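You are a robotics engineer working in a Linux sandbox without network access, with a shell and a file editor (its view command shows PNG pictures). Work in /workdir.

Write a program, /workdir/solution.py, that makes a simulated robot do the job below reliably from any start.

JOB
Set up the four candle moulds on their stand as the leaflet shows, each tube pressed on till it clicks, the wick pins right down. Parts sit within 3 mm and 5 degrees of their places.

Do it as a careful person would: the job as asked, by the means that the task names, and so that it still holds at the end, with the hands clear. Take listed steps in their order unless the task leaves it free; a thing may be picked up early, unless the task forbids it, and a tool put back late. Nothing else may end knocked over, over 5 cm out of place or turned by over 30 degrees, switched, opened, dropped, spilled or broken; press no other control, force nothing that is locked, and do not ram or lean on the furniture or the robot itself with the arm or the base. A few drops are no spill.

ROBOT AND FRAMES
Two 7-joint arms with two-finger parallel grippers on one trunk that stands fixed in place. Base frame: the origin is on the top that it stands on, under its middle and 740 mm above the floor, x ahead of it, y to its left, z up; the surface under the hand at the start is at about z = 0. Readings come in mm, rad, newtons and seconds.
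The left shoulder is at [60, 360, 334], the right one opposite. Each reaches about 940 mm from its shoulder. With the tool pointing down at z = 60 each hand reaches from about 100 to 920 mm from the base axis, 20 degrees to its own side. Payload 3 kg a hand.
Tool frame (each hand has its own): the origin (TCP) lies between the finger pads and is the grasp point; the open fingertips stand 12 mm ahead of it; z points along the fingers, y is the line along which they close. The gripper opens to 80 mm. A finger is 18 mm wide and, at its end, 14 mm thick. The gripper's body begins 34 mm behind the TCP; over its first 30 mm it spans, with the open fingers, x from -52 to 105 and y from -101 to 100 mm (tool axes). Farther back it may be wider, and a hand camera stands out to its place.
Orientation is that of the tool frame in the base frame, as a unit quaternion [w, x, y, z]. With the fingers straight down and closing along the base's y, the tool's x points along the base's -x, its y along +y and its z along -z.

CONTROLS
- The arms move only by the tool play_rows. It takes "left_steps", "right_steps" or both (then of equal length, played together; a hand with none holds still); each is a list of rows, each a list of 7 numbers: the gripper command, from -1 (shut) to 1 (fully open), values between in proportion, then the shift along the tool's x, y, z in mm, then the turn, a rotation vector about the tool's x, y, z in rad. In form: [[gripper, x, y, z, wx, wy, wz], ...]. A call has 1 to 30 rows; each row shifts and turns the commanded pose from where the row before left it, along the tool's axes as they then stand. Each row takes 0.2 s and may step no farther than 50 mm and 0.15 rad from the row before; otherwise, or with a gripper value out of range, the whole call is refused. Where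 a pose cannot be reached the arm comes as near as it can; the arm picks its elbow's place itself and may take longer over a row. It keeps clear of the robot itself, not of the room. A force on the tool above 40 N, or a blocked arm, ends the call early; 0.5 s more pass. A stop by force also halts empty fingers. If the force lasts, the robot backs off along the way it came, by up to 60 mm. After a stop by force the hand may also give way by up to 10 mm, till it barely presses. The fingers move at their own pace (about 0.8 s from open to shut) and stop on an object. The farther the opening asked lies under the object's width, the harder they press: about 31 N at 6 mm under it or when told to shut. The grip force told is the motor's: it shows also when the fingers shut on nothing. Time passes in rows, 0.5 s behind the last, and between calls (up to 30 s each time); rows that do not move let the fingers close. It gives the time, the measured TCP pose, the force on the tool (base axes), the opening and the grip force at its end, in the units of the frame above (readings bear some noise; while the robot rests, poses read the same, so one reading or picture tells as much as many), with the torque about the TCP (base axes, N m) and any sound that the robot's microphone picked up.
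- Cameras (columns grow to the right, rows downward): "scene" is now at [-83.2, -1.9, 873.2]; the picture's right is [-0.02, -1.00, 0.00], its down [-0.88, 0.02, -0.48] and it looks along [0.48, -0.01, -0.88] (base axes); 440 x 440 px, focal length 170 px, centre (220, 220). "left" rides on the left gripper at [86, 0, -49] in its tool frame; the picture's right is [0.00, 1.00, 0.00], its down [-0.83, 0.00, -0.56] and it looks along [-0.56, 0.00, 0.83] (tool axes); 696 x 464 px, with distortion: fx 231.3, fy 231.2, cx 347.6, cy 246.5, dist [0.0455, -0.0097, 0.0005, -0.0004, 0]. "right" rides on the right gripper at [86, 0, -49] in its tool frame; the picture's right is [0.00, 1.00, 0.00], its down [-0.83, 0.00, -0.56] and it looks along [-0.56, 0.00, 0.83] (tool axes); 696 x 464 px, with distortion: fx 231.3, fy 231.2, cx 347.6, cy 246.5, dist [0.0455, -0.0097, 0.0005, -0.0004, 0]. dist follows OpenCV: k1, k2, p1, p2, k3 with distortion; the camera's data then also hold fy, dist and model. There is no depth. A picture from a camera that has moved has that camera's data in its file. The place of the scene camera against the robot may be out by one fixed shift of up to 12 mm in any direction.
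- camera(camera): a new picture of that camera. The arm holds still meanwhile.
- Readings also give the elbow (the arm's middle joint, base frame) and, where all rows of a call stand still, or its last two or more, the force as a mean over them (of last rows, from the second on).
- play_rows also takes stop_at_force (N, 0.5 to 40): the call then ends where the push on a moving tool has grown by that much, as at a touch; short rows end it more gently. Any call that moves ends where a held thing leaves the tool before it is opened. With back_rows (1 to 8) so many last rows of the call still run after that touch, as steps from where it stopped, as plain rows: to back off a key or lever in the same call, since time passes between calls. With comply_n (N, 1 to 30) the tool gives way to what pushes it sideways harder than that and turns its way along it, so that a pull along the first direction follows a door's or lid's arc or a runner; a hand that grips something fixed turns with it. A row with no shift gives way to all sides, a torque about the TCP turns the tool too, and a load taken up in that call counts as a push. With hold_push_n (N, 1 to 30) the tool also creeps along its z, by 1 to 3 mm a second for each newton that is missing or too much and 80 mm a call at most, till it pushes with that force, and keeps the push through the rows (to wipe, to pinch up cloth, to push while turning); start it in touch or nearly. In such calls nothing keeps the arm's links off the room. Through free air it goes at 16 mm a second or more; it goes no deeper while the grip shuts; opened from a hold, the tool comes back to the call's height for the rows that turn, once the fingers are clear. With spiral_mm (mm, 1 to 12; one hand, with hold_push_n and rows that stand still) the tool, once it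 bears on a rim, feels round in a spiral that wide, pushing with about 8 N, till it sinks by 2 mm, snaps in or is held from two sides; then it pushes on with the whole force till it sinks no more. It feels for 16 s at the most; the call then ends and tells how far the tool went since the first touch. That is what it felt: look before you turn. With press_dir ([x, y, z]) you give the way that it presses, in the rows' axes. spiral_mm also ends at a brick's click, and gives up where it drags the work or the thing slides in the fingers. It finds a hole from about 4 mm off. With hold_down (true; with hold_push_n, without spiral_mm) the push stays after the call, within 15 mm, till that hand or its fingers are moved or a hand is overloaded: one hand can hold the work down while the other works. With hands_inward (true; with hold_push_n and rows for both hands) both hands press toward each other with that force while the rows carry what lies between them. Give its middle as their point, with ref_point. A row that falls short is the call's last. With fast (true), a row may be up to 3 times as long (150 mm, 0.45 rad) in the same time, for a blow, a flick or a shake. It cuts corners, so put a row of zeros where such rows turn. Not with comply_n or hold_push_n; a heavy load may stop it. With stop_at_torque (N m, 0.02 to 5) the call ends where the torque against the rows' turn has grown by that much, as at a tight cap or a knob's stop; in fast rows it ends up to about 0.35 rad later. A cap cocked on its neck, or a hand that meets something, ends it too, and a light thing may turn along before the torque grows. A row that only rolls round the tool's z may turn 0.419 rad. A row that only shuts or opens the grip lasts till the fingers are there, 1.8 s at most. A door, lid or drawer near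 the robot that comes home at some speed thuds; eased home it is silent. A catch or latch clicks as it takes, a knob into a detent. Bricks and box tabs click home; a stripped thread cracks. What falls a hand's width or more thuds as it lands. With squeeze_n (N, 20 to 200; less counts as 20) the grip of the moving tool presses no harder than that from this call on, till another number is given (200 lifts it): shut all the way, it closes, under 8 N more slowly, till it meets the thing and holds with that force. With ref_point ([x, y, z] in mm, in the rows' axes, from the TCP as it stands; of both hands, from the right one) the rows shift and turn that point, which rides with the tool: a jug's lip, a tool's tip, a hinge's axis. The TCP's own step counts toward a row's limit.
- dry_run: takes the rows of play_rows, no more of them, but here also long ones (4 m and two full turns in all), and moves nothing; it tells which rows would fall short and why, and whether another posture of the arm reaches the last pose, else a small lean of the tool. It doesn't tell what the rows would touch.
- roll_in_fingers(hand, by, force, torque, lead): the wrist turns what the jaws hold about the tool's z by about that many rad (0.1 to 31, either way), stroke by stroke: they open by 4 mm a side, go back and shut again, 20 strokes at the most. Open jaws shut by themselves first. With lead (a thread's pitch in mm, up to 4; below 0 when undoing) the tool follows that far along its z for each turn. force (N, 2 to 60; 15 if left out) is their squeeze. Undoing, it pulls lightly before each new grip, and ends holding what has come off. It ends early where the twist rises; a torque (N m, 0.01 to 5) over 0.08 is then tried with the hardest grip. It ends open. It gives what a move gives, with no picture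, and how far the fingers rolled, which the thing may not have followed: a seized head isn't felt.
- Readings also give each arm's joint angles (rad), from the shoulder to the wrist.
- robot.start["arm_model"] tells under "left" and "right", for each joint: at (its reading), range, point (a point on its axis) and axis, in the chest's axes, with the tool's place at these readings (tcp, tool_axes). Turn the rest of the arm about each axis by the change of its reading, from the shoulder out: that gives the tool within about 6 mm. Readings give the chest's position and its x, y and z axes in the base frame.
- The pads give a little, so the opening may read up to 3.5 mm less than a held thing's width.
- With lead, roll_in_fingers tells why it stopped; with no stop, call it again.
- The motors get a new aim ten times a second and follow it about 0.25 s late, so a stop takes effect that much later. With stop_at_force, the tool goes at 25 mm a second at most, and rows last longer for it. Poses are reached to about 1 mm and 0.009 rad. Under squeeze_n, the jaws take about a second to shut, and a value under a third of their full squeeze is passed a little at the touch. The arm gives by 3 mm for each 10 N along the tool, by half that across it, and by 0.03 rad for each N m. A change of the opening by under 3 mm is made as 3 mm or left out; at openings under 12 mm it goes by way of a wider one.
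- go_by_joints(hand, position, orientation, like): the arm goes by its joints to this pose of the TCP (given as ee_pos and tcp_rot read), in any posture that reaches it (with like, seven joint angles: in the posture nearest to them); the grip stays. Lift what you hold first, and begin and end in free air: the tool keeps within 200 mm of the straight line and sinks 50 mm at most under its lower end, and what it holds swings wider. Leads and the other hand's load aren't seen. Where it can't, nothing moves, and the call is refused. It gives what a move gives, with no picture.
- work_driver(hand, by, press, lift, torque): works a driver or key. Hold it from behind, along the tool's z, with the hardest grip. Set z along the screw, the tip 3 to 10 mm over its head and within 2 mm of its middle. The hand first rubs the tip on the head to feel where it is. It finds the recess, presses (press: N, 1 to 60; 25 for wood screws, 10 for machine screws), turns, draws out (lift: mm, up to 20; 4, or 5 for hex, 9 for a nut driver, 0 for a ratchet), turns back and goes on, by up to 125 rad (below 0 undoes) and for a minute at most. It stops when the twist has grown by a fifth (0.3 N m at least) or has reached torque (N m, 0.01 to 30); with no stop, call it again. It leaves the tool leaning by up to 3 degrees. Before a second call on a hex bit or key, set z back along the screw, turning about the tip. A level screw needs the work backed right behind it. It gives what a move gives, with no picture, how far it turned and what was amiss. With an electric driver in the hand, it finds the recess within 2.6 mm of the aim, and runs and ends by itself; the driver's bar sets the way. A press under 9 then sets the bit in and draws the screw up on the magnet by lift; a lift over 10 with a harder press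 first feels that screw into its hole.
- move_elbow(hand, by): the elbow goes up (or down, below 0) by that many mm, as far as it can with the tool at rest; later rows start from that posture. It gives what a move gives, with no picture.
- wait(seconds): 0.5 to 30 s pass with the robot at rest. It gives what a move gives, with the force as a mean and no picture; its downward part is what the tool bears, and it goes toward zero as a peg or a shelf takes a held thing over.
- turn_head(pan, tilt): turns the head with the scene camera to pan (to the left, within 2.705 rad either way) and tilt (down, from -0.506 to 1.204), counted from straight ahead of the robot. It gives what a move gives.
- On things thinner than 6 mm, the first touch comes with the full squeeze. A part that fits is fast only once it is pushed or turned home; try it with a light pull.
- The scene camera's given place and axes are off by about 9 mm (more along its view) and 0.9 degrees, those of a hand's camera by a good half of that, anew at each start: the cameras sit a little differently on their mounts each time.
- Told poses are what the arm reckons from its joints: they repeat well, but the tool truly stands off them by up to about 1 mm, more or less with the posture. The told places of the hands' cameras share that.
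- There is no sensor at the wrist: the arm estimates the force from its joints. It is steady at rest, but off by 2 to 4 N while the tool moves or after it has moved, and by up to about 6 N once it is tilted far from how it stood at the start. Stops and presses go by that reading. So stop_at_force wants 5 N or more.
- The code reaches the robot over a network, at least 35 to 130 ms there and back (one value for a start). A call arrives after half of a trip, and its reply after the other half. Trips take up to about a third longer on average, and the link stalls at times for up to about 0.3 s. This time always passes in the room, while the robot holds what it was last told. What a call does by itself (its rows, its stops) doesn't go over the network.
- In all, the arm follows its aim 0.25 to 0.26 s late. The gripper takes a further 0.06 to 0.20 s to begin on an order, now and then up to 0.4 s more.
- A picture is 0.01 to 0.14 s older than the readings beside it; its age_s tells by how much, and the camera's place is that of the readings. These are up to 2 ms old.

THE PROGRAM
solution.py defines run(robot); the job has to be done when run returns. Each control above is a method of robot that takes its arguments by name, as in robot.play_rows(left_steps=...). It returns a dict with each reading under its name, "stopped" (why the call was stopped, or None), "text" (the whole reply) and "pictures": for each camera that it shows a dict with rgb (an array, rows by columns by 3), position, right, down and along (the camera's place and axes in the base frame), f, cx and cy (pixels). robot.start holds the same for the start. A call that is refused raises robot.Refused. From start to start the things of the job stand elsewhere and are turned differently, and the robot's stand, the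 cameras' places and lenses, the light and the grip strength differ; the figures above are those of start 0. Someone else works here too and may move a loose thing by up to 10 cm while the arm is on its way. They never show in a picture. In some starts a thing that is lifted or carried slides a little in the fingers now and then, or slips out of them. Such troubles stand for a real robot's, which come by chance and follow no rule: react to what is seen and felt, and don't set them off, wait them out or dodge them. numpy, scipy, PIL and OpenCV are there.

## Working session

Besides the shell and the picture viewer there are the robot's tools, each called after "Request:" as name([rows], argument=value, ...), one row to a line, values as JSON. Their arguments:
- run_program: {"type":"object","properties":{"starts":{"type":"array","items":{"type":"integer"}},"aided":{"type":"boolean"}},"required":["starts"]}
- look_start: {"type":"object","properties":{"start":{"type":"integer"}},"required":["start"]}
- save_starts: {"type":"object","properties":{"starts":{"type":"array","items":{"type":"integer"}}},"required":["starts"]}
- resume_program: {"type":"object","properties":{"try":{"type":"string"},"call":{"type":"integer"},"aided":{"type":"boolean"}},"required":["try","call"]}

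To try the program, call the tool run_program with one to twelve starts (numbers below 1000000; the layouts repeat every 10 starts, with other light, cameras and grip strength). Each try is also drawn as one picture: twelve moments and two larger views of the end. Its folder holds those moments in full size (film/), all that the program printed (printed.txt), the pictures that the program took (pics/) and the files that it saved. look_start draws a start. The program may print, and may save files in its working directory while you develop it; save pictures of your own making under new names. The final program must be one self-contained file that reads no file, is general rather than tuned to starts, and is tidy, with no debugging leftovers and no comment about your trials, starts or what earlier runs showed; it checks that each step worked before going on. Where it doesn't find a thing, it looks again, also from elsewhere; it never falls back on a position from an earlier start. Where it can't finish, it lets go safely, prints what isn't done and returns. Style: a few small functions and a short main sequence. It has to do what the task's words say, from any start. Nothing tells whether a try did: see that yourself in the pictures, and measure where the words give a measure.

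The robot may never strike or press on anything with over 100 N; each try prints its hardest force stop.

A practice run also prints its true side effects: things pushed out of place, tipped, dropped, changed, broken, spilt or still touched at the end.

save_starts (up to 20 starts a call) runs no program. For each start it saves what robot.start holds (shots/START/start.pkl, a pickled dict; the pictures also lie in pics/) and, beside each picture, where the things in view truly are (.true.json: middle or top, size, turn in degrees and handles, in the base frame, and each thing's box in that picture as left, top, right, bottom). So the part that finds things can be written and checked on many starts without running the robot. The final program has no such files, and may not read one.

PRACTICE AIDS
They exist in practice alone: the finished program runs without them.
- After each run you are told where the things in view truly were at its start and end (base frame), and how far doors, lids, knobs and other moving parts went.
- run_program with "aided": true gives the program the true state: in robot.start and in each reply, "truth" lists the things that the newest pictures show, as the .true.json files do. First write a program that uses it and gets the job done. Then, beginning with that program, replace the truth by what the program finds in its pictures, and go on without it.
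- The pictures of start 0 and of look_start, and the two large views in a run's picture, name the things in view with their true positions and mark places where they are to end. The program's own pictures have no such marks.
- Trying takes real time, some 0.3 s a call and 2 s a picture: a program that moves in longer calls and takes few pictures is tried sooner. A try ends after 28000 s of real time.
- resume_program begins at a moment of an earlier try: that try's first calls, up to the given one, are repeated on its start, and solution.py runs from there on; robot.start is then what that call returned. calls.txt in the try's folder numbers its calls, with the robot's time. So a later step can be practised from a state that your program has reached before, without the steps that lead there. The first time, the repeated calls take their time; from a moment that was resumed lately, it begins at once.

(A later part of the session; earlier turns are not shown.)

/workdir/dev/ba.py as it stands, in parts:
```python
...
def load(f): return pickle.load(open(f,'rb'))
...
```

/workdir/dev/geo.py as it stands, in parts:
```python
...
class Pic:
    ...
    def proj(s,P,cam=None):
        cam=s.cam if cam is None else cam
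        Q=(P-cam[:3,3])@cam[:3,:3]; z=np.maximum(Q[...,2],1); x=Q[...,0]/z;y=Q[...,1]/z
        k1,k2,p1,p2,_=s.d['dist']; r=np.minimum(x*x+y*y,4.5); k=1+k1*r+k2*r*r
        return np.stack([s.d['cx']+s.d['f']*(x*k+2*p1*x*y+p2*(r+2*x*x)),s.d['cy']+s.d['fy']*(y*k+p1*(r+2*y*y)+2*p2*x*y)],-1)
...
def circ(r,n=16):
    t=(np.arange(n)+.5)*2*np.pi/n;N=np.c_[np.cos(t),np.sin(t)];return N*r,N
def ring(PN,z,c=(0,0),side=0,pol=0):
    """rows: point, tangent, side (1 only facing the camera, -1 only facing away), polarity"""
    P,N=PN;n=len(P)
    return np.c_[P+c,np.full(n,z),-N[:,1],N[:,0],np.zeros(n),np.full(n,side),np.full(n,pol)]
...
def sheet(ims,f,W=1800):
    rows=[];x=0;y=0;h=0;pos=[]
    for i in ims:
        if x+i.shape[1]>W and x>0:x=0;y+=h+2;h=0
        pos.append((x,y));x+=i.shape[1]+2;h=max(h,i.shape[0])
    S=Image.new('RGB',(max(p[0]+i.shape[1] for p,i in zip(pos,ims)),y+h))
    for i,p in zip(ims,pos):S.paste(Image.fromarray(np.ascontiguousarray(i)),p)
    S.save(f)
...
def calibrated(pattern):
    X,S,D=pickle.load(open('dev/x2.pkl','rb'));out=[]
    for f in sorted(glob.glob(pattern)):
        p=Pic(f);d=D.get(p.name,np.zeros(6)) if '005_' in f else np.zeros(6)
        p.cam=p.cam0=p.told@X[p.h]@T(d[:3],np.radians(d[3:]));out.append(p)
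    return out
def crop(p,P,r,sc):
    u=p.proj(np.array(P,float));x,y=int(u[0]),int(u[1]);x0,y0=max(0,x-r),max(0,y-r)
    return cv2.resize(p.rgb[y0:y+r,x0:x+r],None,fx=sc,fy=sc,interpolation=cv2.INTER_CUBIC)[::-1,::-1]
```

View /workdir/runs/006_start0/film.png

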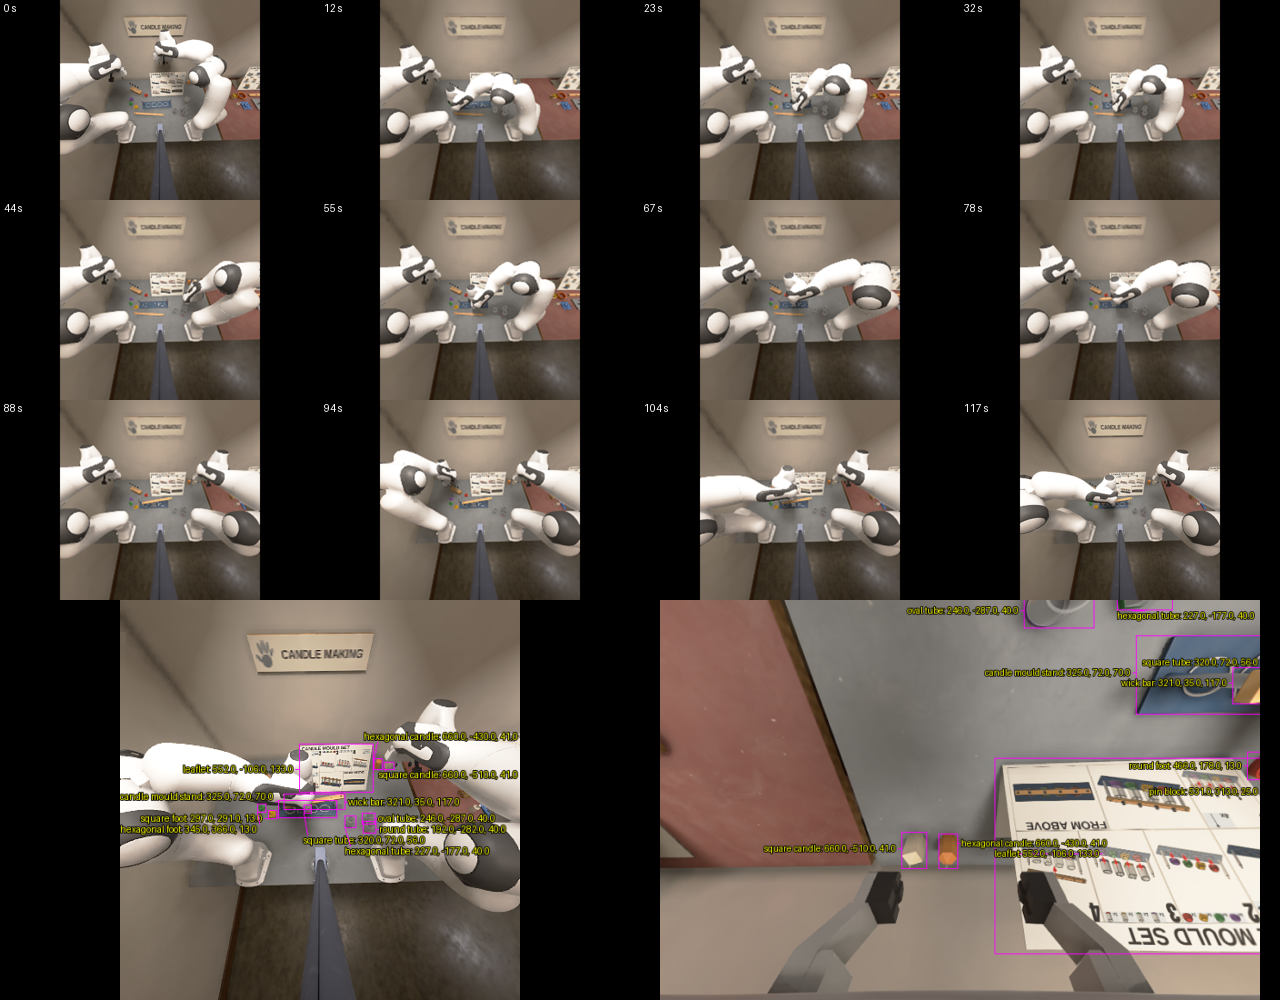

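```bash
cd /workdir; cat dev/mont.py; cat dev/geo.py; cat runs/006_start0/calls.txt | head -40
```

```text
import sys, pickle, glob, numpy as np
from PIL import Image, ImageDraw
# usage: mont.py out cols scale rot files...
out, cols, sc, rot = sys.argv[1], int(sys.argv[2]), float(sys.argv[3]), int(sys.argv[4])
ims=[]
for f in sys.argv[5:]:
    im = Image.fromarray(pickle.load(open(f,'rb'))['rgb']) if f.endswith('.pkl') else Image.open(f).convert('RGB')
    if rot: im=im.rotate(180)
    im=im.resize((int(im.width*sc),int(im.height*sc)),Image.LANCZOS)
    ImageDraw.Draw(im).text((4,4),'/'.join(f.split('/')[-1:]),fill=(255,255,0))
    ims.append(im)
w=max(i.width for i in ims);h=max(i.height for i in ims)
W=Image.new('RGB',(w*min(cols,len(ims)),h*((len(ims)+cols-1)//cols)))
for k,i in enumerate(ims): W.paste(i,((k%cols)*w,(k//cols)*h))
W.save(out)
import pickle,glob,numpy as np,sys,cv2
from scipy.spatial.transform import Rotation as Rot
from scipy.optimize import least_squares
from scipy.ndimage import map_coordinates
from PIL import Image
np.set_printoptions(precision=2,suppress=True,linewidth=170)
def T(p=(0,0,0),w=(0,0,0)):
    M=np.eye(4);M[:3,:3]=Rot.from_rotvec(w).as_matrix();M[:3,3]=p;return M
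def ap(M,P): return P@M[:3,:3].T+M[:3,3]
class Pic:
    def __init__(s,f):
        d=s.d=pickle.load(open(f,'rb')); s.name=f.split('/')[-1]; s.h=d['cam']
        C=np.stack([d['right'],d['down'],d['along']],1); U,_,V=np.linalg.svd(C)
        s.told=np.eye(4); s.told[:3,:3]=U@V; s.told[:3,3]=d['position']
        s.rgb=d['rgb']; s.lab=cv2.GaussianBlur(cv2.cvtColor(s.rgb.astype(np.float32)/255,cv2.COLOR_RGB2Lab),(0,0),0.6)
        s.cam=s.told
    def proj(s,P,cam=None):
        cam=s.cam if cam is None else cam
        Q=(P-cam[:3,3])@cam[:3,:3]; z=np.maximum(Q[...,2],1); x=Q[...,0]/z;y=Q[...,1]/z
        k1,k2,p1,p2,_=s.d['dist']; r=np.minimum(x*x+y*y,4.5); k=1+k1*r+k2*r*r
        return np.stack([s.d['cx']+s.d['f']*(x*k+2*p1*x*y+p2*(r+2*x*x)),s.d['cy']+s.d['fy']*(y*k+p1*(r+2*y*y)+2*p2*x*y)],-1)
    def ray(s,uv):
        d=s.d;K=np.array([[d['f'],0,d['cx']],[0,d['fy'],d['cy']],[0,0,1]])
        n=cv2.undistortPointsIter(np.array(uv,float).reshape(-1,1,2),K,np.array(d['dist'],float),None,None,(3,30,1e-9)).reshape(-1,2)
        return np.c_[n,np.ones(len(n))]@s.cam[:3,:3].T
    def onz(s,uv,z):
        r=s.ray(uv);o=s.cam[:3,3];return o+r*((z-o[2])/r[:,2])[:,None]
    def ortho(s,M,xr,yr,res):
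        xs=np.arange(*xr,res);ys=np.arange(*yr,res);X,Y=np.meshgrid(xs,ys)
        uv=s.proj(ap(M,np.stack([X,Y,0*X],-1))).astype(np.float32)
        return cv2.remap(s.rgb,uv[...,0],uv[...,1],cv2.INTER_CUBIC)
def outline(kind,off,n=48):
    """points and outward normals, foot base outline grown by off"""
    if kind in('round','oval'):
        a,b=(25,25) if kind=='round' else (28,20); t=(np.arange(n)+.5)*2*np.pi/n
        P=np.c_[(a+off)*np.cos(t),(b+off)*np.sin(t)];N=np.c_[(b+off)*np.cos(t),(a+off)*np.sin(t)]
        return P,N/np.linalg.norm(N,axis=1)[:,None]
    k,r,a0=(4,22,0) if kind=='square' else (6,23,np.pi/6)
    m=n//k;a=a0+np.repeat(np.arange(k),m)*2*np.pi/k;u=np.tile(np.linspace(-.8,.8,m),k)*np.tan(np.pi/k)*(r+off)
    N=np.c_[np.cos(a),np.sin(a)];return N*(r+off)+u[:,None]*np.c_[-N[:,1],N[:,0]],N
def rect(a,b,na=30,nb=8):
    P=[];N=[]
    for s in(-1,1):
        for x in np.linspace(-a+3,a-3,na):P.append((x,s*b));N.append((0,s))
        for y in np.linspace(-b+3,b-3,nb):P.append((s*a,y));N.append((s,0))
    return np.array(P,float),np.array(N,float)
def circ(r,n=16):
    t=(np.arange(n)+.5)*2*np.pi/n;N=np.c_[np.cos(t),np.sin(t)];return N*r,N
def ring(PN,z,c=(0,0),side=0,pol=0):
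    """rows: point, tangent, side (1 only facing the camera, -1 only facing away), polarity"""
    P,N=PN;n=len(P)
    return np.c_[P+c,np.full(n,z),-N[:,1],N[:,0],np.zeros(n),np.full(n,side),np.full(n,pol)]
def search(p,E,M,rng,w=(1,1.5,1.5),mask=None):
    P=ap(M,E[:,:3]);t=E[:,3:6]@M[:3,:3].T;uv=p.proj(P);d=p.proj(P+.1*t)-uv;d/=np.linalg.norm(d,axis=1)[:,None]+1e-12
    n=np.c_[-d[:,1],d[:,0]]
    out=np.cross(t,M[:3,2]);face=np.sum(out*(p.cam[:3,3]-P),1)/np.linalg.norm(p.cam[:3,3]-P,axis=1)
    ok=(uv[:,0]>8)&(uv[:,0]<688)&(uv[:,1]>8)&(uv[:,1]<450)&((P-p.cam[:3,3])@p.cam[:3,2]>20)&((E[:,6]==0)|(E[:,6]*face>0.03))
    ok&=~((uv[:,1]>305)&((uv[:,0]<270)|(uv[:,0]>425))) if mask is None else mask
    s=np.arange(-rng-.5,rng+.51,.5)
    pr=0
    for a in(-1,0,1):
        G=(uv[:,None]+s[None,:,None]*n[:,None]+a*d[:,None]).astype(np.float32)
        pr=pr+cv2.remap(p.lab,G[...,0],G[...,1],cv2.INTER_CUBIC)/3
    g=(pr[:,2:]-pr[:,:-2]);m=np.linalg.norm(g*w,axis=2);s=s[1:-1]
    m=np.where(E[:,7:8]!=0,np.maximum(-E[:,7:8]*g[...,0],0),m)
    k=np.argmax(m*np.exp(-.5*(s/rng)**2),1);k=np.clip(k,1,len(s)-2);i=np.arange(len(k))
    for _ in range(2): k=np.clip(k+(m[i,k+1]>m[i,k])*1-(m[i,k-1]>m[i,k])*1,1,len(s)-2)
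    a,b,c=m[i,k-1],m[i,k],m[i,k+1];ok&=(b>=a)&(b>=c)&(b>1.2)
    o=s[k]+.25*(a-c)/np.minimum(a-2*b+c,-1e-6)
    return np.nonzero(ok)[0],(uv+o[:,None]*n)[ok],n[ok]
def fit(pics,build,x0,ranges,prior=None,fs=.4,**kw):
    """build(x,p)->(cam,[(E,M)...])"""
    x=np.array(x0,float)
    for rng in ranges:
        O=[]
        for p in pics:
            p.cam,L=build(x,p);O.append([search(p,E,M,rng,**kw) for E,M in L])
        def res(x):
            r=[]
            for p,o in zip(pics,O):
                cam,L=build(x,p)
                for (E,M),(i,uv,n) in zip(L,o): r.append(np.sum((p.proj(ap(M,E[i,:3]),cam)-uv)*n,1))
            if prior: r.append(prior(x))
            return np.concatenate(r)
        r=least_squares(res,x,loss='cauchy',f_scale=max(fs,rng/6),max_nfev=12,x_scale='jac');x=r.x
    for p in pics:p.cam=build(x,p)[0]
    return x,r.fun
def draw(p,L,box=None,sc=4):
    uv=np.concatenate([p.proj(ap(M,E[:,:3])) for E,M in L])
    if box is None:
        lo=np.clip(uv.min(0)-12,0,[680,450]).astype(int);hi=np.clip(uv.max(0)+12,lo+10,[696,464]).astype(int);box=(*lo,*hi)
    im=cv2.resize(p.rgb[box[1]:box[3],box[0]:box[2]],None,fx=sc,fy=sc,interpolation=cv2.INTER_CUBIC)
    for u in uv:
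        q=(u-box[:2]+.5)*sc-.5
        if abs(q).max()<1e4: cv2.circle(im,(int(round(q[0])),int(round(q[1]))),1,(0,255,255),-1)
    return im[::-1,::-1]
def sheet(ims,f,W=1800):
    rows=[];x=0;y=0;h=0;pos=[]
    for i in ims:
        if x+i.shape[1]>W and x>0:x=0;y+=h+2;h=0
        pos.append((x,y));x+=i.shape[1]+2;h=max(h,i.shape[0])
    S=Image.new('RGB',(max(p[0]+i.shape[1] for p,i in zip(pos,ims)),y+h))
    for i,p in zip(ims,pos):S.paste(Image.fromarray(np.ascontiguousarray(i)),p)
    S.save(f)
def flat(x,y,a,z=0): return T((x,y,z),(0,0,np.radians(a)))
KINDS=['round','square','hexagonal','oval']
def calibrated(pattern):
    X,S,D=pickle.load(open('dev/x2.pkl','rb'));out=[]
    for f in sorted(glob.glob(pattern)):
        p=Pic(f);d=D.get(p.name,np.zeros(6)) if '005_' in f else np.zeros(6)
        p.cam=p.cam0=p.told@X[p.h]@T(d[:3],np.radians(d[3:]));out.append(p)
    return out
def crop(p,P,r,sc):
    u=p.proj(np.array(P,float));x,y=int(u[0]),int(u[1]);x0,y0=max(0,x-r),max(0,y-r)
    return cv2.resize(p.rgb[y0:y+r,x0:x+r],None,fx=sc,fy=sc,interpolation=cv2.INTER_CUBIC)[::-1,::-1]
1 1.0 s play_rows
2 3.1 s play_rows
3 6.1 s play_rows
4 6.2 s dry_run
5 6.3 s dry_run
6 6.3 s dry_run
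7 6.4 s dry_run
8 6.5 s dry_run
9 6.6 s dry_run
10 6.7 s dry_run
11 6.7 s dry_run
12 8.5 s play_rows
13 9.5 s play_rows
14 10.9 s play_rows
15 11.9 s play_rows
16 12.8 s play_rows
17 13.8 s play_rows
18 13.9 s camera
19 14.8 s play_rows
20 15.7 s play_rows
21 16.6 s play_rows
22 17.6 s play_rows
23 17.6 s camera
24 19.0 s play_rows
25 20.2 s play_rows
26 20.3 s camera
27 21.9 s play_rows
28 23.2 s play_rows
29 24.0 s play_rows
30 24.1 s camera
31 26.1 s play_rows
32 26.2 s camera
33 32.3 s play_rows
34 35.5 s play_rows
35 35.6 s camera
36 37.5 s play_rows
37 40.1 s play_rows
38 41.3 s play_rows
39 41.4 s camera
40 42.1 s play_rows
```

```bash
cd /workdir; python - <<'E'
import pickle,glob,numpy as np,cv2
fs=sorted(glob.glob('runs/006_start0/p*.pkl'))
def m(idx,out):
    ims=[]
    for i in idx:
        d=pickle.load(open(fs[i],'rb')); im=d['rgb'][:,:,::-1].copy()
        cv2.putText(im,fs[i].split('/')[-1],(5,20),0,0.6,(0,255,255),2); ims.append(im)
    rows=[np.hstack(ims[k:k+2]) for k in range(0,len(ims),2)]
    cv2.imwrite(out,np.vstack(rows))
m([0,6,7,8,9,11],'v/a.png'); m([13,15,16,19,20,21],'v/b.png')
E
```

```text
(no output)
```

View /workdir/v/a.png

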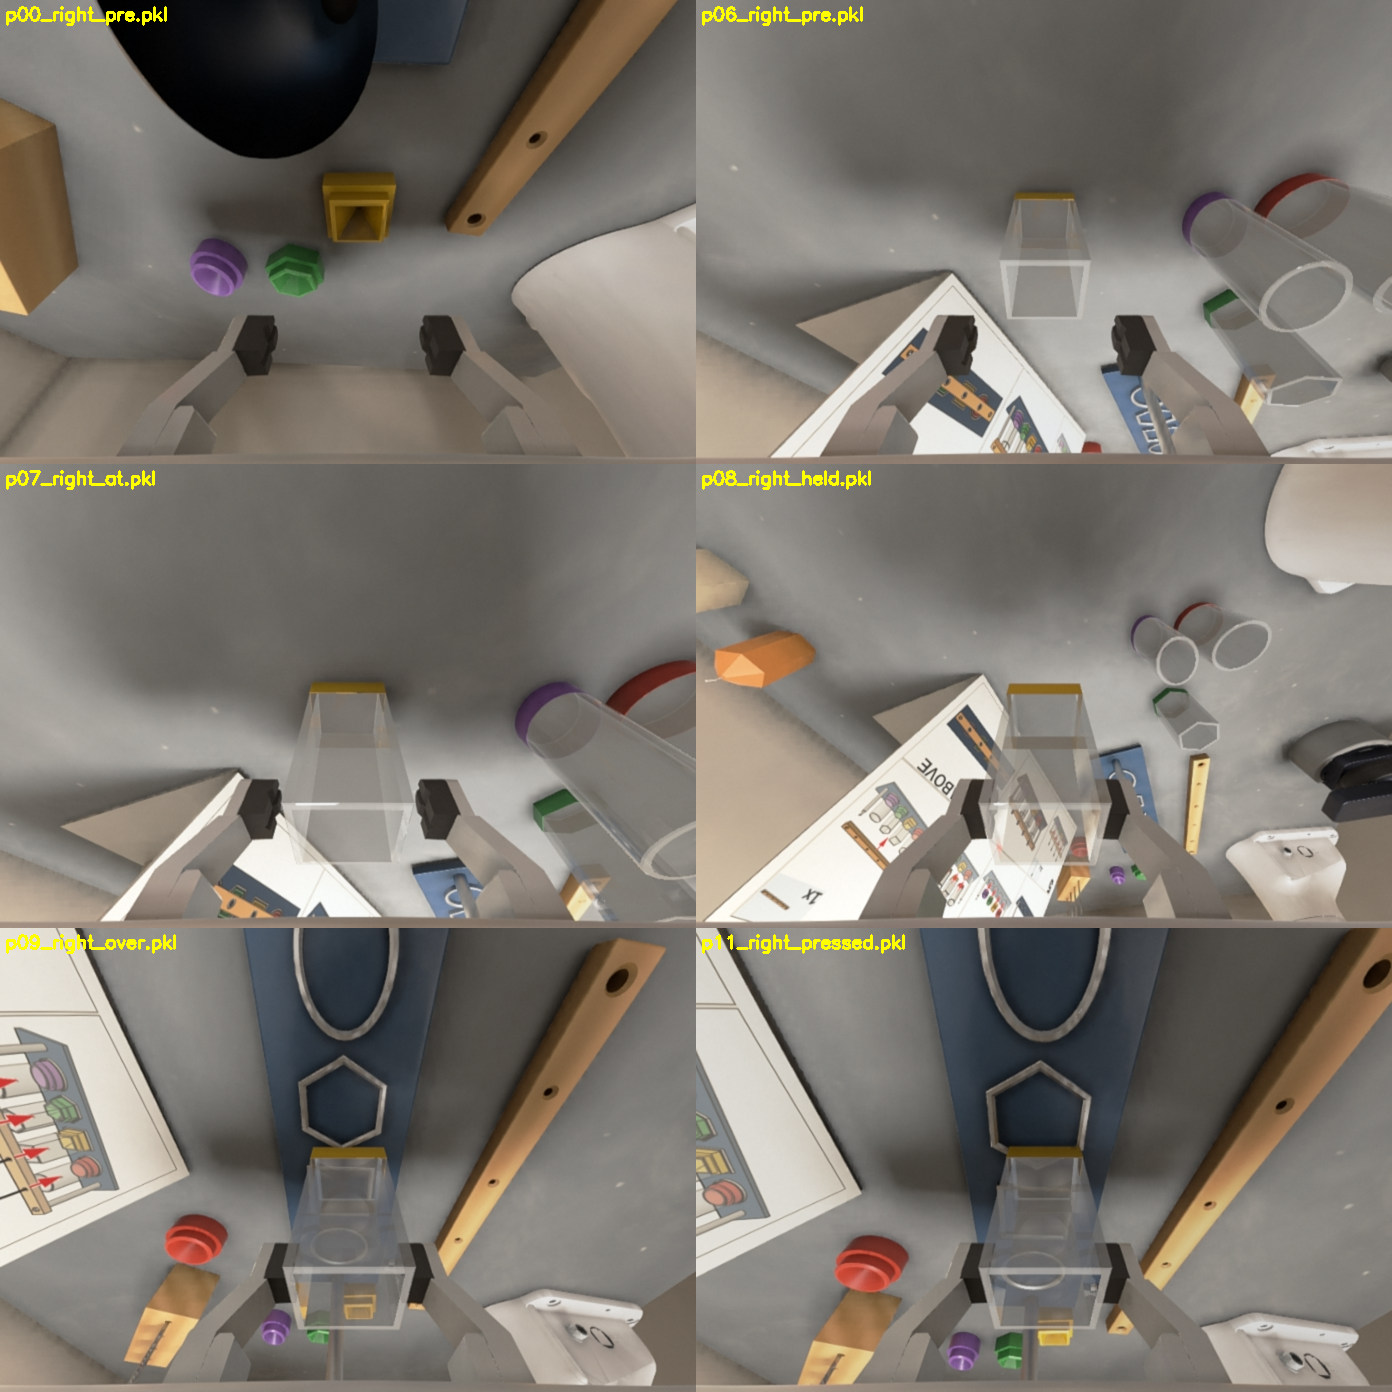

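View /workdir/v/b.png

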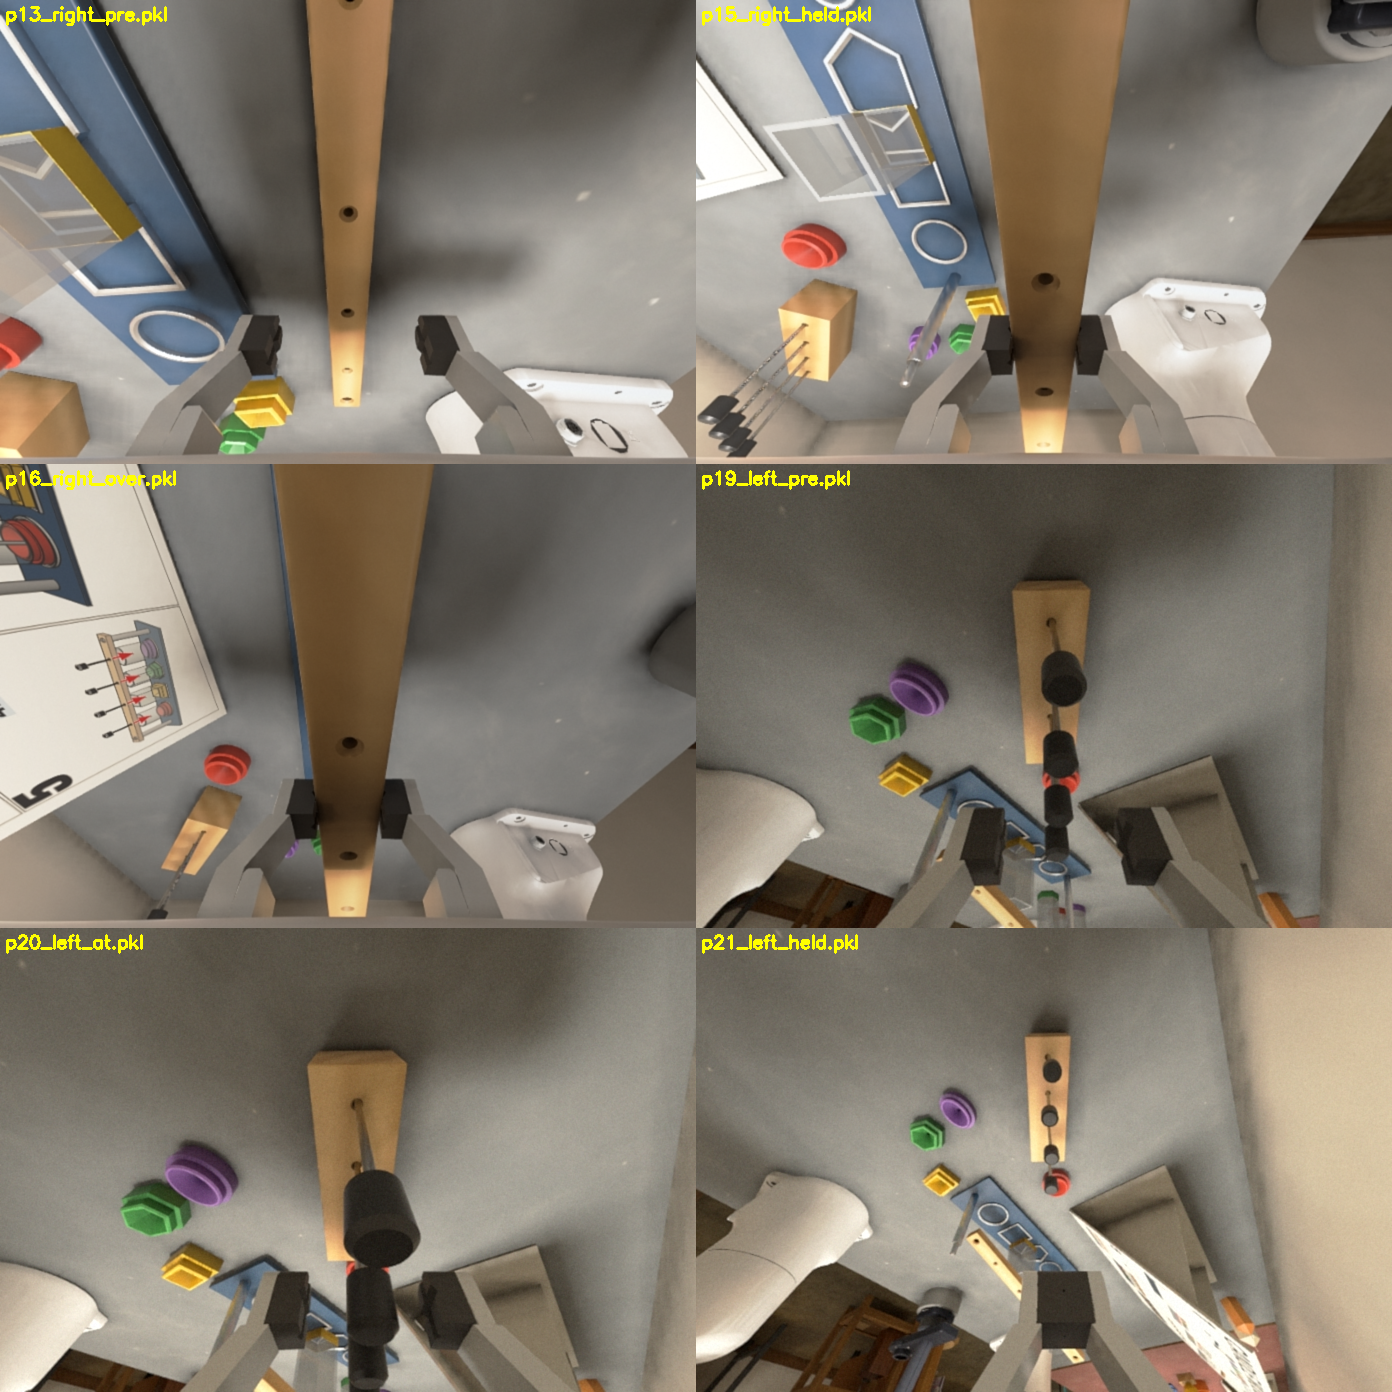

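```bash
cd /workdir; ls shots/0 shots/0/pics; python dev/mont.py v/a.png 4 0.62 1 $(for i in 0 1 2 3 4 5 6 7 8 9; do ls shots/$i/pics/*left.png shots/$i/pics/*right.png; done); python - <<'E'
import json,glob
for i in range(10):
    seen={}
    for f in glob.glob(f'shots/{i}/pics/*.true.json'):
        d=json.load(open(f))
        if i==0 and not seen: print(str(d)[:900])
        for t in (d if isinstance(d,list) else d.get('things',[])):
            seen[(t['name'],tuple(t['centre']))]=t
    print(i,'; '.join(f"{k[0].replace('hexagonal','hex').replace('candle mould ','')} {t['centre'][0]:.0f},{t['centre'][1]:.0f},{t['yaw']:.0f} z{t['foot_top_z'][0]:.0f}" for k,t in sorted(seen.items()) if 'wick pin' not in k[0] and not k[0].endswith('candle')))
E
```

```text
shots/0:
pics
start.pkl

shots/0/pics:
000_left.json
000_left.png
000_left.true.json
000_right.json
000_right.png
000_right.true.json
000_scene.json
000_scene.png
000_scene.true.json
{'time_s': 0.0, 'things': [{'name': 'candle mould stand', 'centre': [322.0, 34.0, 70.0], 'size': [360.0, 96.0, 140.0], 'yaw': -88.0, 'tilt': 0, 'foot_top_z': [0.0, 140.0], 'box': [179, 217, 246, 241]}, {'name': 'round foot', 'centre': [466.0, 178.0, 13.0], 'size': [50.0, 50.0, 26.0], 'yaw': -63.0, 'tilt': 0, 'foot_top_z': [0.0, 26.0], 'box': [185, 205, 194, 214]}, {'name': 'square foot', 'centre': [297.0, 291.0, 13.0], 'size': [44.0, 44.0, 26.0], 'yaw': -84.0, 'tilt': 0, 'foot_top_z': [0.0, 26.0], 'box': [163, 231, 172, 240]}, {'name': 'hexagonal foot', 'centre': [345.0, 366.0, 13.0], 'size': [53.0, 46.0, 26.0], 'yaw': -77.0, 'tilt': 0, 'foot_top_z': [0.0, 26.0], 'box': [151, 224, 160, 233]}, {'name': 'oval foot', 'centre': [412.0, 369.0, 13.0], 'size': [56.0, 40.0, 26.0], 'yaw': -86.0, 'tilt': 0, 'foot_top_z': [0.0, 26.0], 'box': [152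, 214, 162, 222]}, {'name': 'wick bar', 'centre': [20
0 stand 322,34,-88 z0; hex foot 345,366,-77 z0; hex tube 227,-177,-87 z0; leaflet 552,-106,-89 z0; oval foot 412,369,-86 z0; oval tube 246,-287,-84 z0; pin block 531,313,-122 z0; round foot 466,178,-63 z0; round tube 192,-282,-105 z0; square foot 297,291,-84 z0; square tube 365,-338,-111 z0; wick bar 203,129,-95 z0
1 stand 301,39,-98 z0; hex foot 352,385,-109 z0; hex tube 276,-227,-103 z0; leaflet 588,21,-76 z0; oval tube 365,-220,-113 z0; pin block 473,349,-87 z0; round foot 363,272,-105 z0; round tube 146,-242,-71 z0; square tube 452,-275,-98 z0
2 stand 307,25,-87 z0; hex foot 347,364,-76 z0; hex tube 296,-221,-96 z0; leaflet 584,-72,-76 z0; oval tube 372,-269,-61 z0; pin block 463,300,-103 z0; round foot 351,264,-104 z0; round tube 207,-250,-121 z0; square tube 368,-354,-84 z0
3 stand 295,4,-84 z0; hex foot 368,382,-125 z0; hex tube 309,-253,-91 z0; leaflet 578,-11,-108 z0; oval foot 267,342,-117 z0; oval tube 378,-249,-95 z0; pin block 495,318,-55 z0; round foot 367,261,-105 z0; round tube 226,-276,-111 z0; square foot 231,233,-66 z0; square tube 348,-346,-98 z0; wick bar 168,-20,-80 z0
4 stand 292,49,-92 z0; hex foot 423,365,-100 z0; hex tube 259,-184,-79 z0; oval foot 190,341,-83 z0; oval tube 443,-153,-126 z0; round foot 376,285,-74 z0; round tube 170,-292,-113 z0; square foot 152,247,-124 z0; square tube 438,-239,-126 z0; wick bar 186,11,-86 z0
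5 stand 265,39,-94 z0; hex foot 314,397,-74 z0; hex tube 185,-210,-123 z0; leaflet 575,-87,-90 z0; oval tube 335,-206,-84 z0; pin block 436,318,-104 z0; round foot 311,288,-92 z0; round tube 296,-308,-107 z0; square foot 222,287,-72 z0; square tube 409,-276,-85 z0; wick bar 141,56,-97 z0
6 stand 257,0,-99 z0; hex foot 318,345,-85 z0; hex tube 233,-252,-81 z0; leaflet 575,-122,-90 z0; oval foot 145,243,-59 z0; oval tube 406,-217,-109 z0; pin block 430,330,-65 z0; round foot 301,253,-77 z0; round tube 186,-297,-102 z0; square foot 223,276,-112 z0; square tube 419,-338,-119 z0; wick bar 133,-51,-94 z0
7 stand 331,21,-94 z0; hex foot 370,354,-75 z0; hex tube 202,-243,-116 z0; leaflet 563,-93,-106 z0; oval foot 252,395,-96 z0; oval tube 329,-208,-96 z0; pin block 453,258,-91 z0; round foot 373,267,-81 z0; round tube 226,-329,-97 z0; square foot 299,264,-57 z0; square tube 349,-300,-96 z0; wick bar 213,127,-88 z0
8 stand 294,51,-92 z0; hex foot 371,418,-85 z0; hex tube 196,-189,-74 z0; leaflet 573,-22,-108 z0; oval foot 197,369,-102 z0; oval tube 305,-175,-87 z0; pin block 481,360,-55 z0; round foot 363,297,-97 z0; round tube 236,-306,-123 z0; square foot 283,329,-59 z0; square tube 348,-299,-69 z0; wick bar 170,40,-77 z0
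9 stand 324,18,-80 z0; hex foot 382,301,-91 z0; hex tube 249,-223,-64 z0; leaflet 576,-138,-95 z0; oval foot 287,252,-104 z0; oval tube 416,-216,-79 z0; pin block 512,303,-95 z0; round foot 467,173,-76 z0; round tube 238,-352,-106 z0; square foot 175,228,-66 z0; square tube 350,-314,-54 z0; wick bar 158,-22,-99 z0
```

View /workdir/v/a.png

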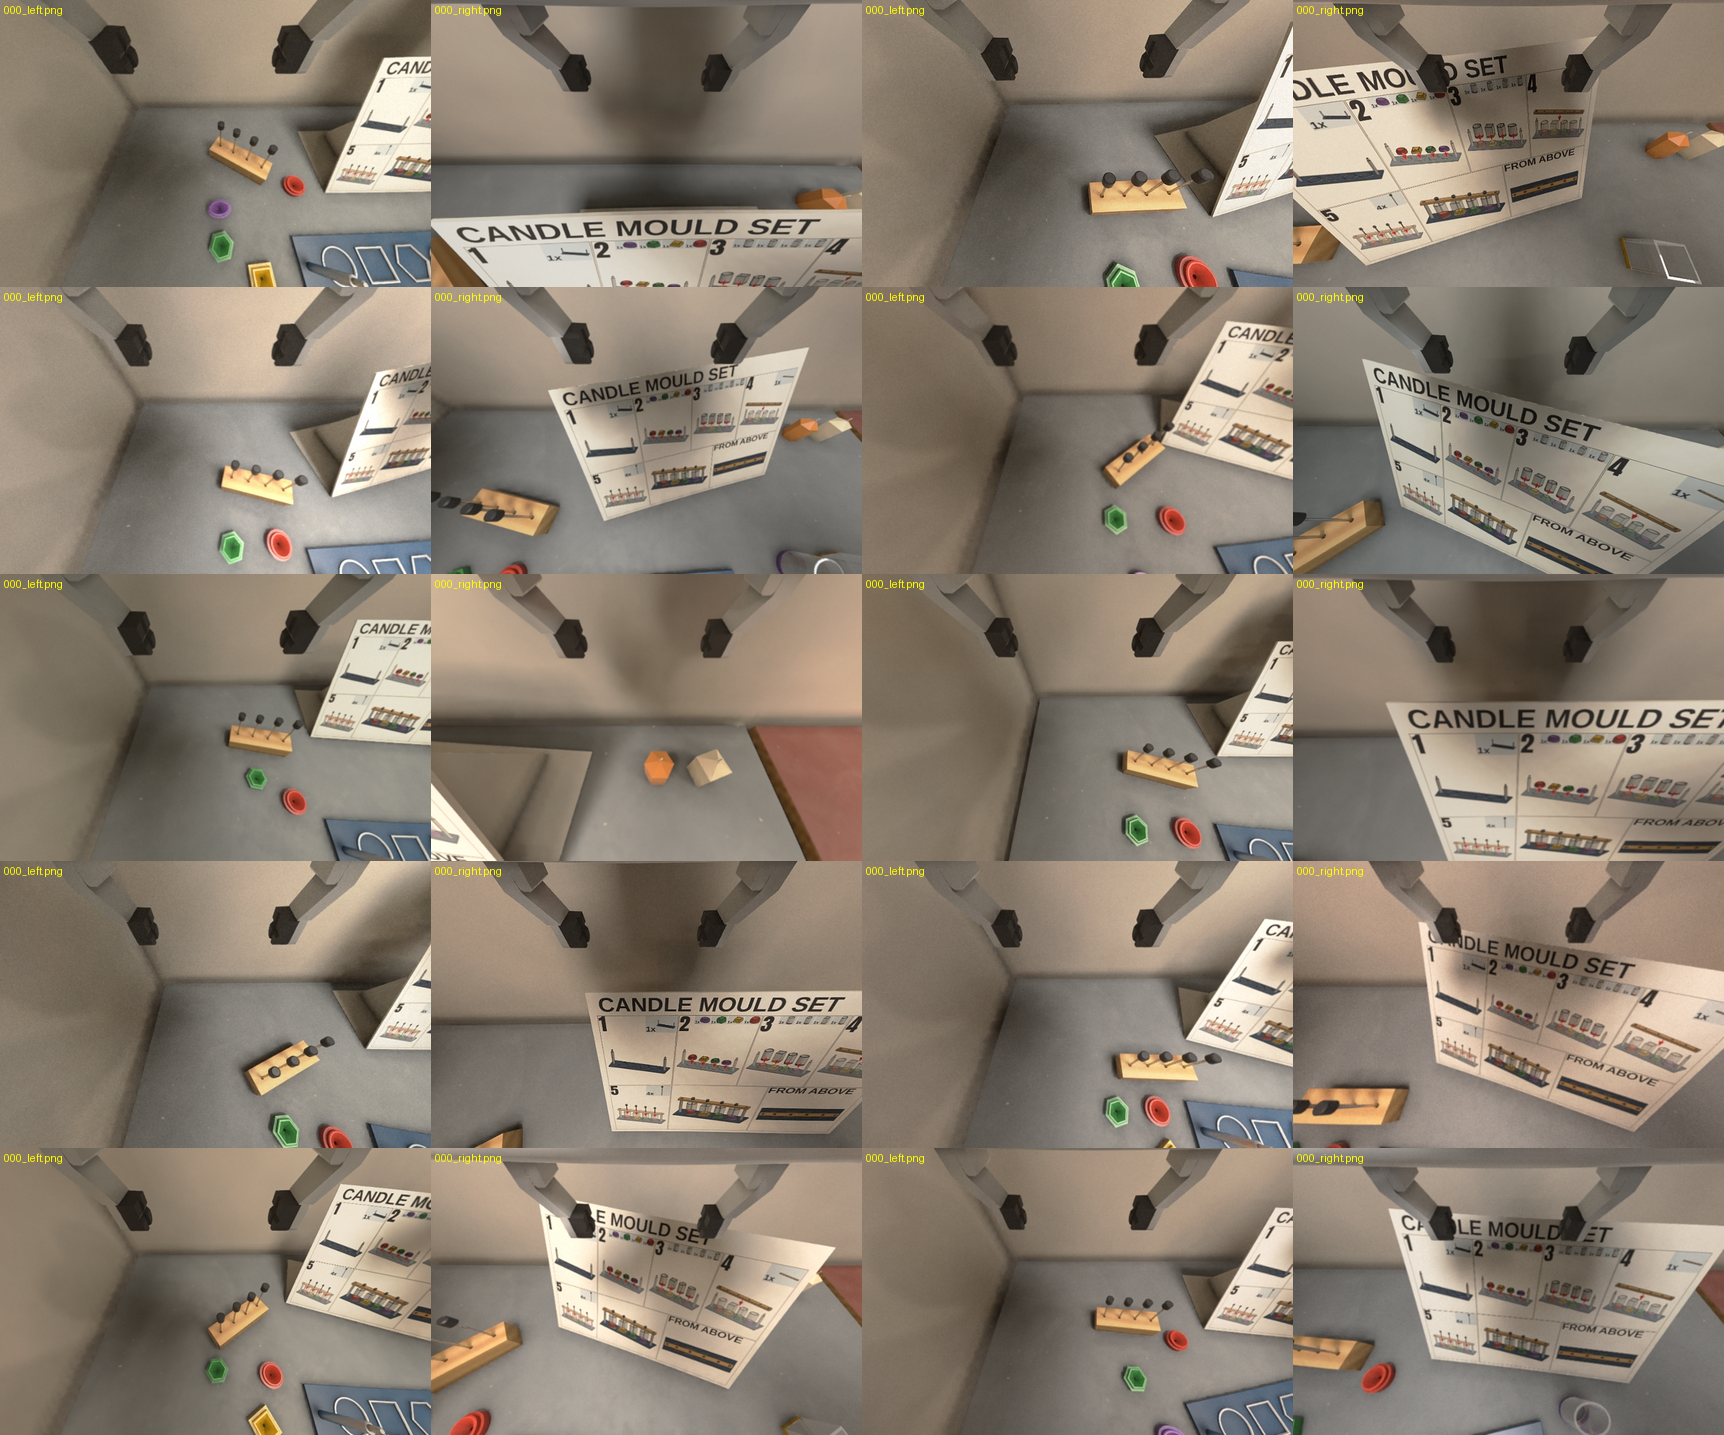

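```bash
cd /workdir; ls runs/006_start0/pics | head -12; cat runs/006_start0/pics/$(ls runs/006_start0/pics | grep json | sed -n 5p); echo; python - <<'E'
import pickle
for i in (0,1,5):
    s=pickle.load(open(f'shots/{i}/start.pkl','rb'))
    print({k:v for k,v in s.items() if k not in('pictures','text','arm_model')})
print(s['arm_model'])
E
ls runs/005_start0/*.pkl | tr '\n' ' '
```

```text
000_left.json
000_left.png
000_right.json
000_right.png
000_scene.json
000_scene.png
020_right.json
020_right.png
026_right.json
026_right.png
029_right.json
029_right.png
{"position": [305.5, 195.4, 134.8], "right": [-0.9979, -0.0582, -0.0306], "down": [-0.0632, 0.7226, 0.6883], "along": [-0.0179, 0.6888, -0.7247], "f": 231.3, "cx": 347.6, "cy": 246.5, "fy": 231.2, "dist": [0.0455, -0.0097, 0.0005, -0.0004, 0], "model": "radial", "age_s": 0.046}
{'stopped': None, 'time_s': 0.0, 'left_ee_pos': [443.4, 383.2, 359.3], 'left_tcp_rot': [0.0, 0.0, 1.0, 0.0], 'left_force': [0.0, 0.0, 0.0], 'left_wrist_torque': [0.0, 0.0, 0.0], 'left_width': 80.0, 'left_grip_force': 0.1, 'left_joint angles': [-0.075, -0.529, 0.014, 2.522, 0.007, 1.148, -0.066], 'left_elbow': [-27.9, 352.0, 648.9], 'right_ee_pos': [678.1, -50.6, 337.3], 'right_tcp_rot': [0.0, 0.0, 1.0, 0.0], 'right_force': [0.0, 0.0, 0.0], 'right_wrist_torque': [0.0, 0.0, 0.0], 'right_width': 80.0, 'right_grip_force': 0.1, 'right_joint angles': [0.405, 0.452, 0.077, 1.428, -0.035, 1.262, 0.483], 'right_elbow': [253.1, -271.1, 581.8], 'chest position': [-0.1, 0.1, 334.0], 'chest axes': [[1.0, 0.0, 0.0], [0.0, 1.0, 0.0], [0.0, 0.0, 1.0]], 'head pan, tilt': [-0.024, 1.072]}
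{'stopped': None, 'time_s': 0.0, 'left_ee_pos': [500.0, 448.2, 284.7], 'left_tcp_rot': [0.0, 0.001, 1.0, 0.0], 'left_force': [0.0, 0.0, 0.0], 'left_wrist_torque': [0.0, 0.0, 0.0], 'left_width': 79.9, 'left_grip_force': 0.1, 'left_joint angles': [-0.225, -0.236, 0.026, 2.463, 0.007, 0.916, -0.204], 'left_elbow': [66.9, 358.9, 661.0], 'right_ee_pos': [565.2, -42.9, 296.3], 'right_tcp_rot': [0.001, 0.0, 1.0, 0.0], 'right_force': [0.0, 0.0, 0.0], 'right_wrist_torque': [0.0, 0.0, 0.0], 'right_width': 79.9, 'right_grip_force': 0.2, 'right_joint angles': [0.543, 0.176, 0.019, 1.937, -0.005, 1.028, 0.564], 'right_elbow': [175.9, -288.1, 631.1], 'chest position': [0.1, -0.2, 334.1], 'chest axes': [[1.0, 0.0, 0.0], [0.0, 1.0, 0.0], [0.0, 0.0, 1.0]]}
{'stopped': None, 'time_s': 0.0, 'left_ee_pos': [435.2, 528.1, 387.7], 'left_tcp_rot': [0.001, 0.0, 1.0, 0.0], 'left_force': [0.0, 0.0, 0.0], 'left_wrist_torque': [0.0, 0.0, 0.0], 'left_width': 80.1, 'left_grip_force': 0.1, 'left_joint angles': [-0.387, -0.457, -0.03, 2.391, -0.014, 1.206, -0.408], 'left_elbow': [-1.0, 337.9, 654.1], 'right_ee_pos': [648.0, 23.3, 306.4], 'right_tcp_rot': [0.0, 0.0, 1.0, 0.0], 'right_force': [0.0, 0.0, 0.0], 'right_wrist_torque': [0.0, 0.0, 0.0], 'right_width': 80.1, 'right_grip_force': 0.1, 'right_joint angles': [0.529, 0.506, 0.065, 1.422, -0.033, 1.213, 0.597], 'right_elbow': [252.0, -241.9, 570.0], 'chest position': [-0.1, 0.1, 334.1], 'chest axes': [[1.0, 0.0, 0.0], [0.0, 1.0, 0.0], [0.0, 0.0, 1.0]], 'head pan, tilt': [0.075, 1.129]}
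{'left': {'at': [-0.38659, -0.45675, -0.03019, 2.39058, -0.01396, 1.20672, -0.40893], 'range': [[-2.86234, 2.86234], [-1.72788, 1.72788], [-2.86234, 2.86234], [0.10472, 3.03687], [-2.86234, 2.86234], [-0.57596, 3.12414], [-3.64774, 2.07694]], 'point': [[60.0, 360.0, 0.0], [60.0, 360.0, 0.0], [-69.1, 307.5, 283.6], [-1.5, 337.7, 320.0], [354.4, 493.0, 260.7], [354.4, 493.0, 260.7], [435.2, 528.0, 153.8]], 'axis': [[0.0, 0.0, -1.0], [-0.3771, 0.9262, 0.0], [0.4085, 0.1663, -0.8975], [-0.4019, 0.9156, -0.0133], [-0.8578, -0.3714, 0.3553], [-0.3974, 0.9176, -0.0003], [-0.0009, -0.0001, 1.0]], 'slides': [False, False, False, False, False, False, False], 'tcp': [435.3, 528.0, 53.8], 'tool_axes': [[-1.0, 0.0002, -0.0009], [0.0002, 1.0, 0.0001], [0.0009, 0.0001, -1.0]]}, 'right': {'at': [0.52849, 0.50649, 0.06388, 1.42244, -0.03299, 1.21335, 0.5962], 'range': [[-2.86234, 2.86234], [-1.72788, 1.72788], [-2.86234, 2.86234], [0.10472, 3.03687], [-2.86234, 2.86234], [-0.57596, 3.12414], [-3.64774, 2.07694]], 'point': [[60.0, -360.0, 0.0], [60.0, -360.0, 0.0], [192.4, -282.7, 276.4], [251.9, -241.9, 236.4], [575.0, -26.0, 179.4], [575.0, -26.0, 179.4], [647.9, 23.4, 72.4]], 'axis': [[0.0, 0.0, 1.0], [-0.5042, 0.8636, 0.0], [0.419, 0.2446, 0.8744], [-0.5514, 0.8337, 0.031], [0.7754, 0.5259, -0.3496], [-0.5613, 0.8276, 0.0001], [0.0001, 0.0002, -1.0]], 'slides': [False, False, False, False, False, False, False], 'tcp': [647.9, 23.4, -27.6], 'tool_axes': [[-1.0, 0.0002, -0.0001], [0.0002, 1.0, 0.0002], [0.0001, 0.0002, -1.0]]}}
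runs/005_start0/p00_right_s.pkl runs/005_start0/p01_right_s.pkl runs/005_start0/p02_right_s.pkl runs/005_start0/p03_right_s.pkl runs/005_start0/p04_right_s.pkl runs/005_start0/p05_right_s.pkl runs/005_start0/p06_right_s.pkl runs/005_start0/p07_right_s.pkl runs/005_start0/p08_right_s.pkl runs/005_start0/p09_right_post.pkl runs/005_start0/p10_right_s.pkl runs/005_start0/p11_right_s.pkl runs/005_start0/p12_right_s.pkl runs/005_start0/p13_right_s.pkl runs/005_start0/p14_right_bar.pkl runs/005_start0/p15_right_bar.pkl runs/005_start0/p16_right_bar.pkl runs/005_start0/p17_right_feet.pkl runs/005_start0/p18_right_feet.pkl runs/005_start0/p19_right_tube.pkl runs/005_start0/p20_right_tube.pkl runs/005_start0/p21_right_tube.pkl runs/005_start0/p22_left_s.pkl runs/005_start0/p23_left_s.pkl runs/005_start0/p24_left_s.pkl runs/005_start0/p25_left_s.pkl runs/005_start0/p26_left_s.pkl runs/005_start0/p27_left_s.pkl runs/005_start0/p28_left_s.pkl runs/005_start0/p29_left_s.pkl runs/005_start0/p30_left_s.pkl runs/005_start0/p31_left_s.pkl runs/005_start0/p32_left_s.pkl runs/005_start0/p33_left_s.pkl runs/005_start0/p34_left_s.pkl runs/005_start0/p35_left_tube.pkl runs/005_start0/p36_left_tube.pkl runs/005_start0/p37_left_tube.pkl runs/005_start0/p38_left_feet.pkl runs/005_start0/p39_left_feet.pkl runs/005_start0/p40_left_feet.pkl runs/005_start0/p41_left_pins.pkl runs/005_start0/p42_left_pins.pkl runs/005_start0/p43_left_pins.pkl runs/005_start0/p44_left_wall.pkl 
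```

```bash
cd /workdir; python - <<'E'
import sys; sys.path.insert(0,'dev')
from geo import *
ps=calibrated('runs/005_start0/p*.pkl')+calibrated('runs/006_start0/p*.pkl')+calibrated('runs/003_start0/p*.pkl')
ims=[]
for p in ps:
    if p.h=='scene': continue
    P=np.array([[0,0,0],[0,0,100.]]); u=p.proj(P); Q=(P-p.cam[:3,3])@p.cam[:3,:3]
    if (Q[:,2]>50).all() and (u[:,0]>50).all() and (u[:,0]<646).all() and (u[:,1]>30).all() and (u[:,1]<420).all():
        q=p.rgb.copy()
        for z in (0,50,100,150,200):
            for r in (50,):
                for a in p.proj(ring(circ(r,24),z)[:,:3]): cv2.circle(q,(int(a[0]),int(a[1])),0,(0,255,255),-1)
        p.rgb=q; ims.append(crop(p,[20,0,80],90,3)); print(p.name,p.cam[:3,3])
sheet(ims[:9],'v/a.png',1700)
E
```

```text
p10_right_s.pkl [377.36 -18.2  266.94]
p19_right_tube.pkl [ 364.65 -424.68  253.77]
p34_left_s.pkl [324.21 113.11 236.38]
p21_left_held.pkl [579.05 402.25 346.87]
```

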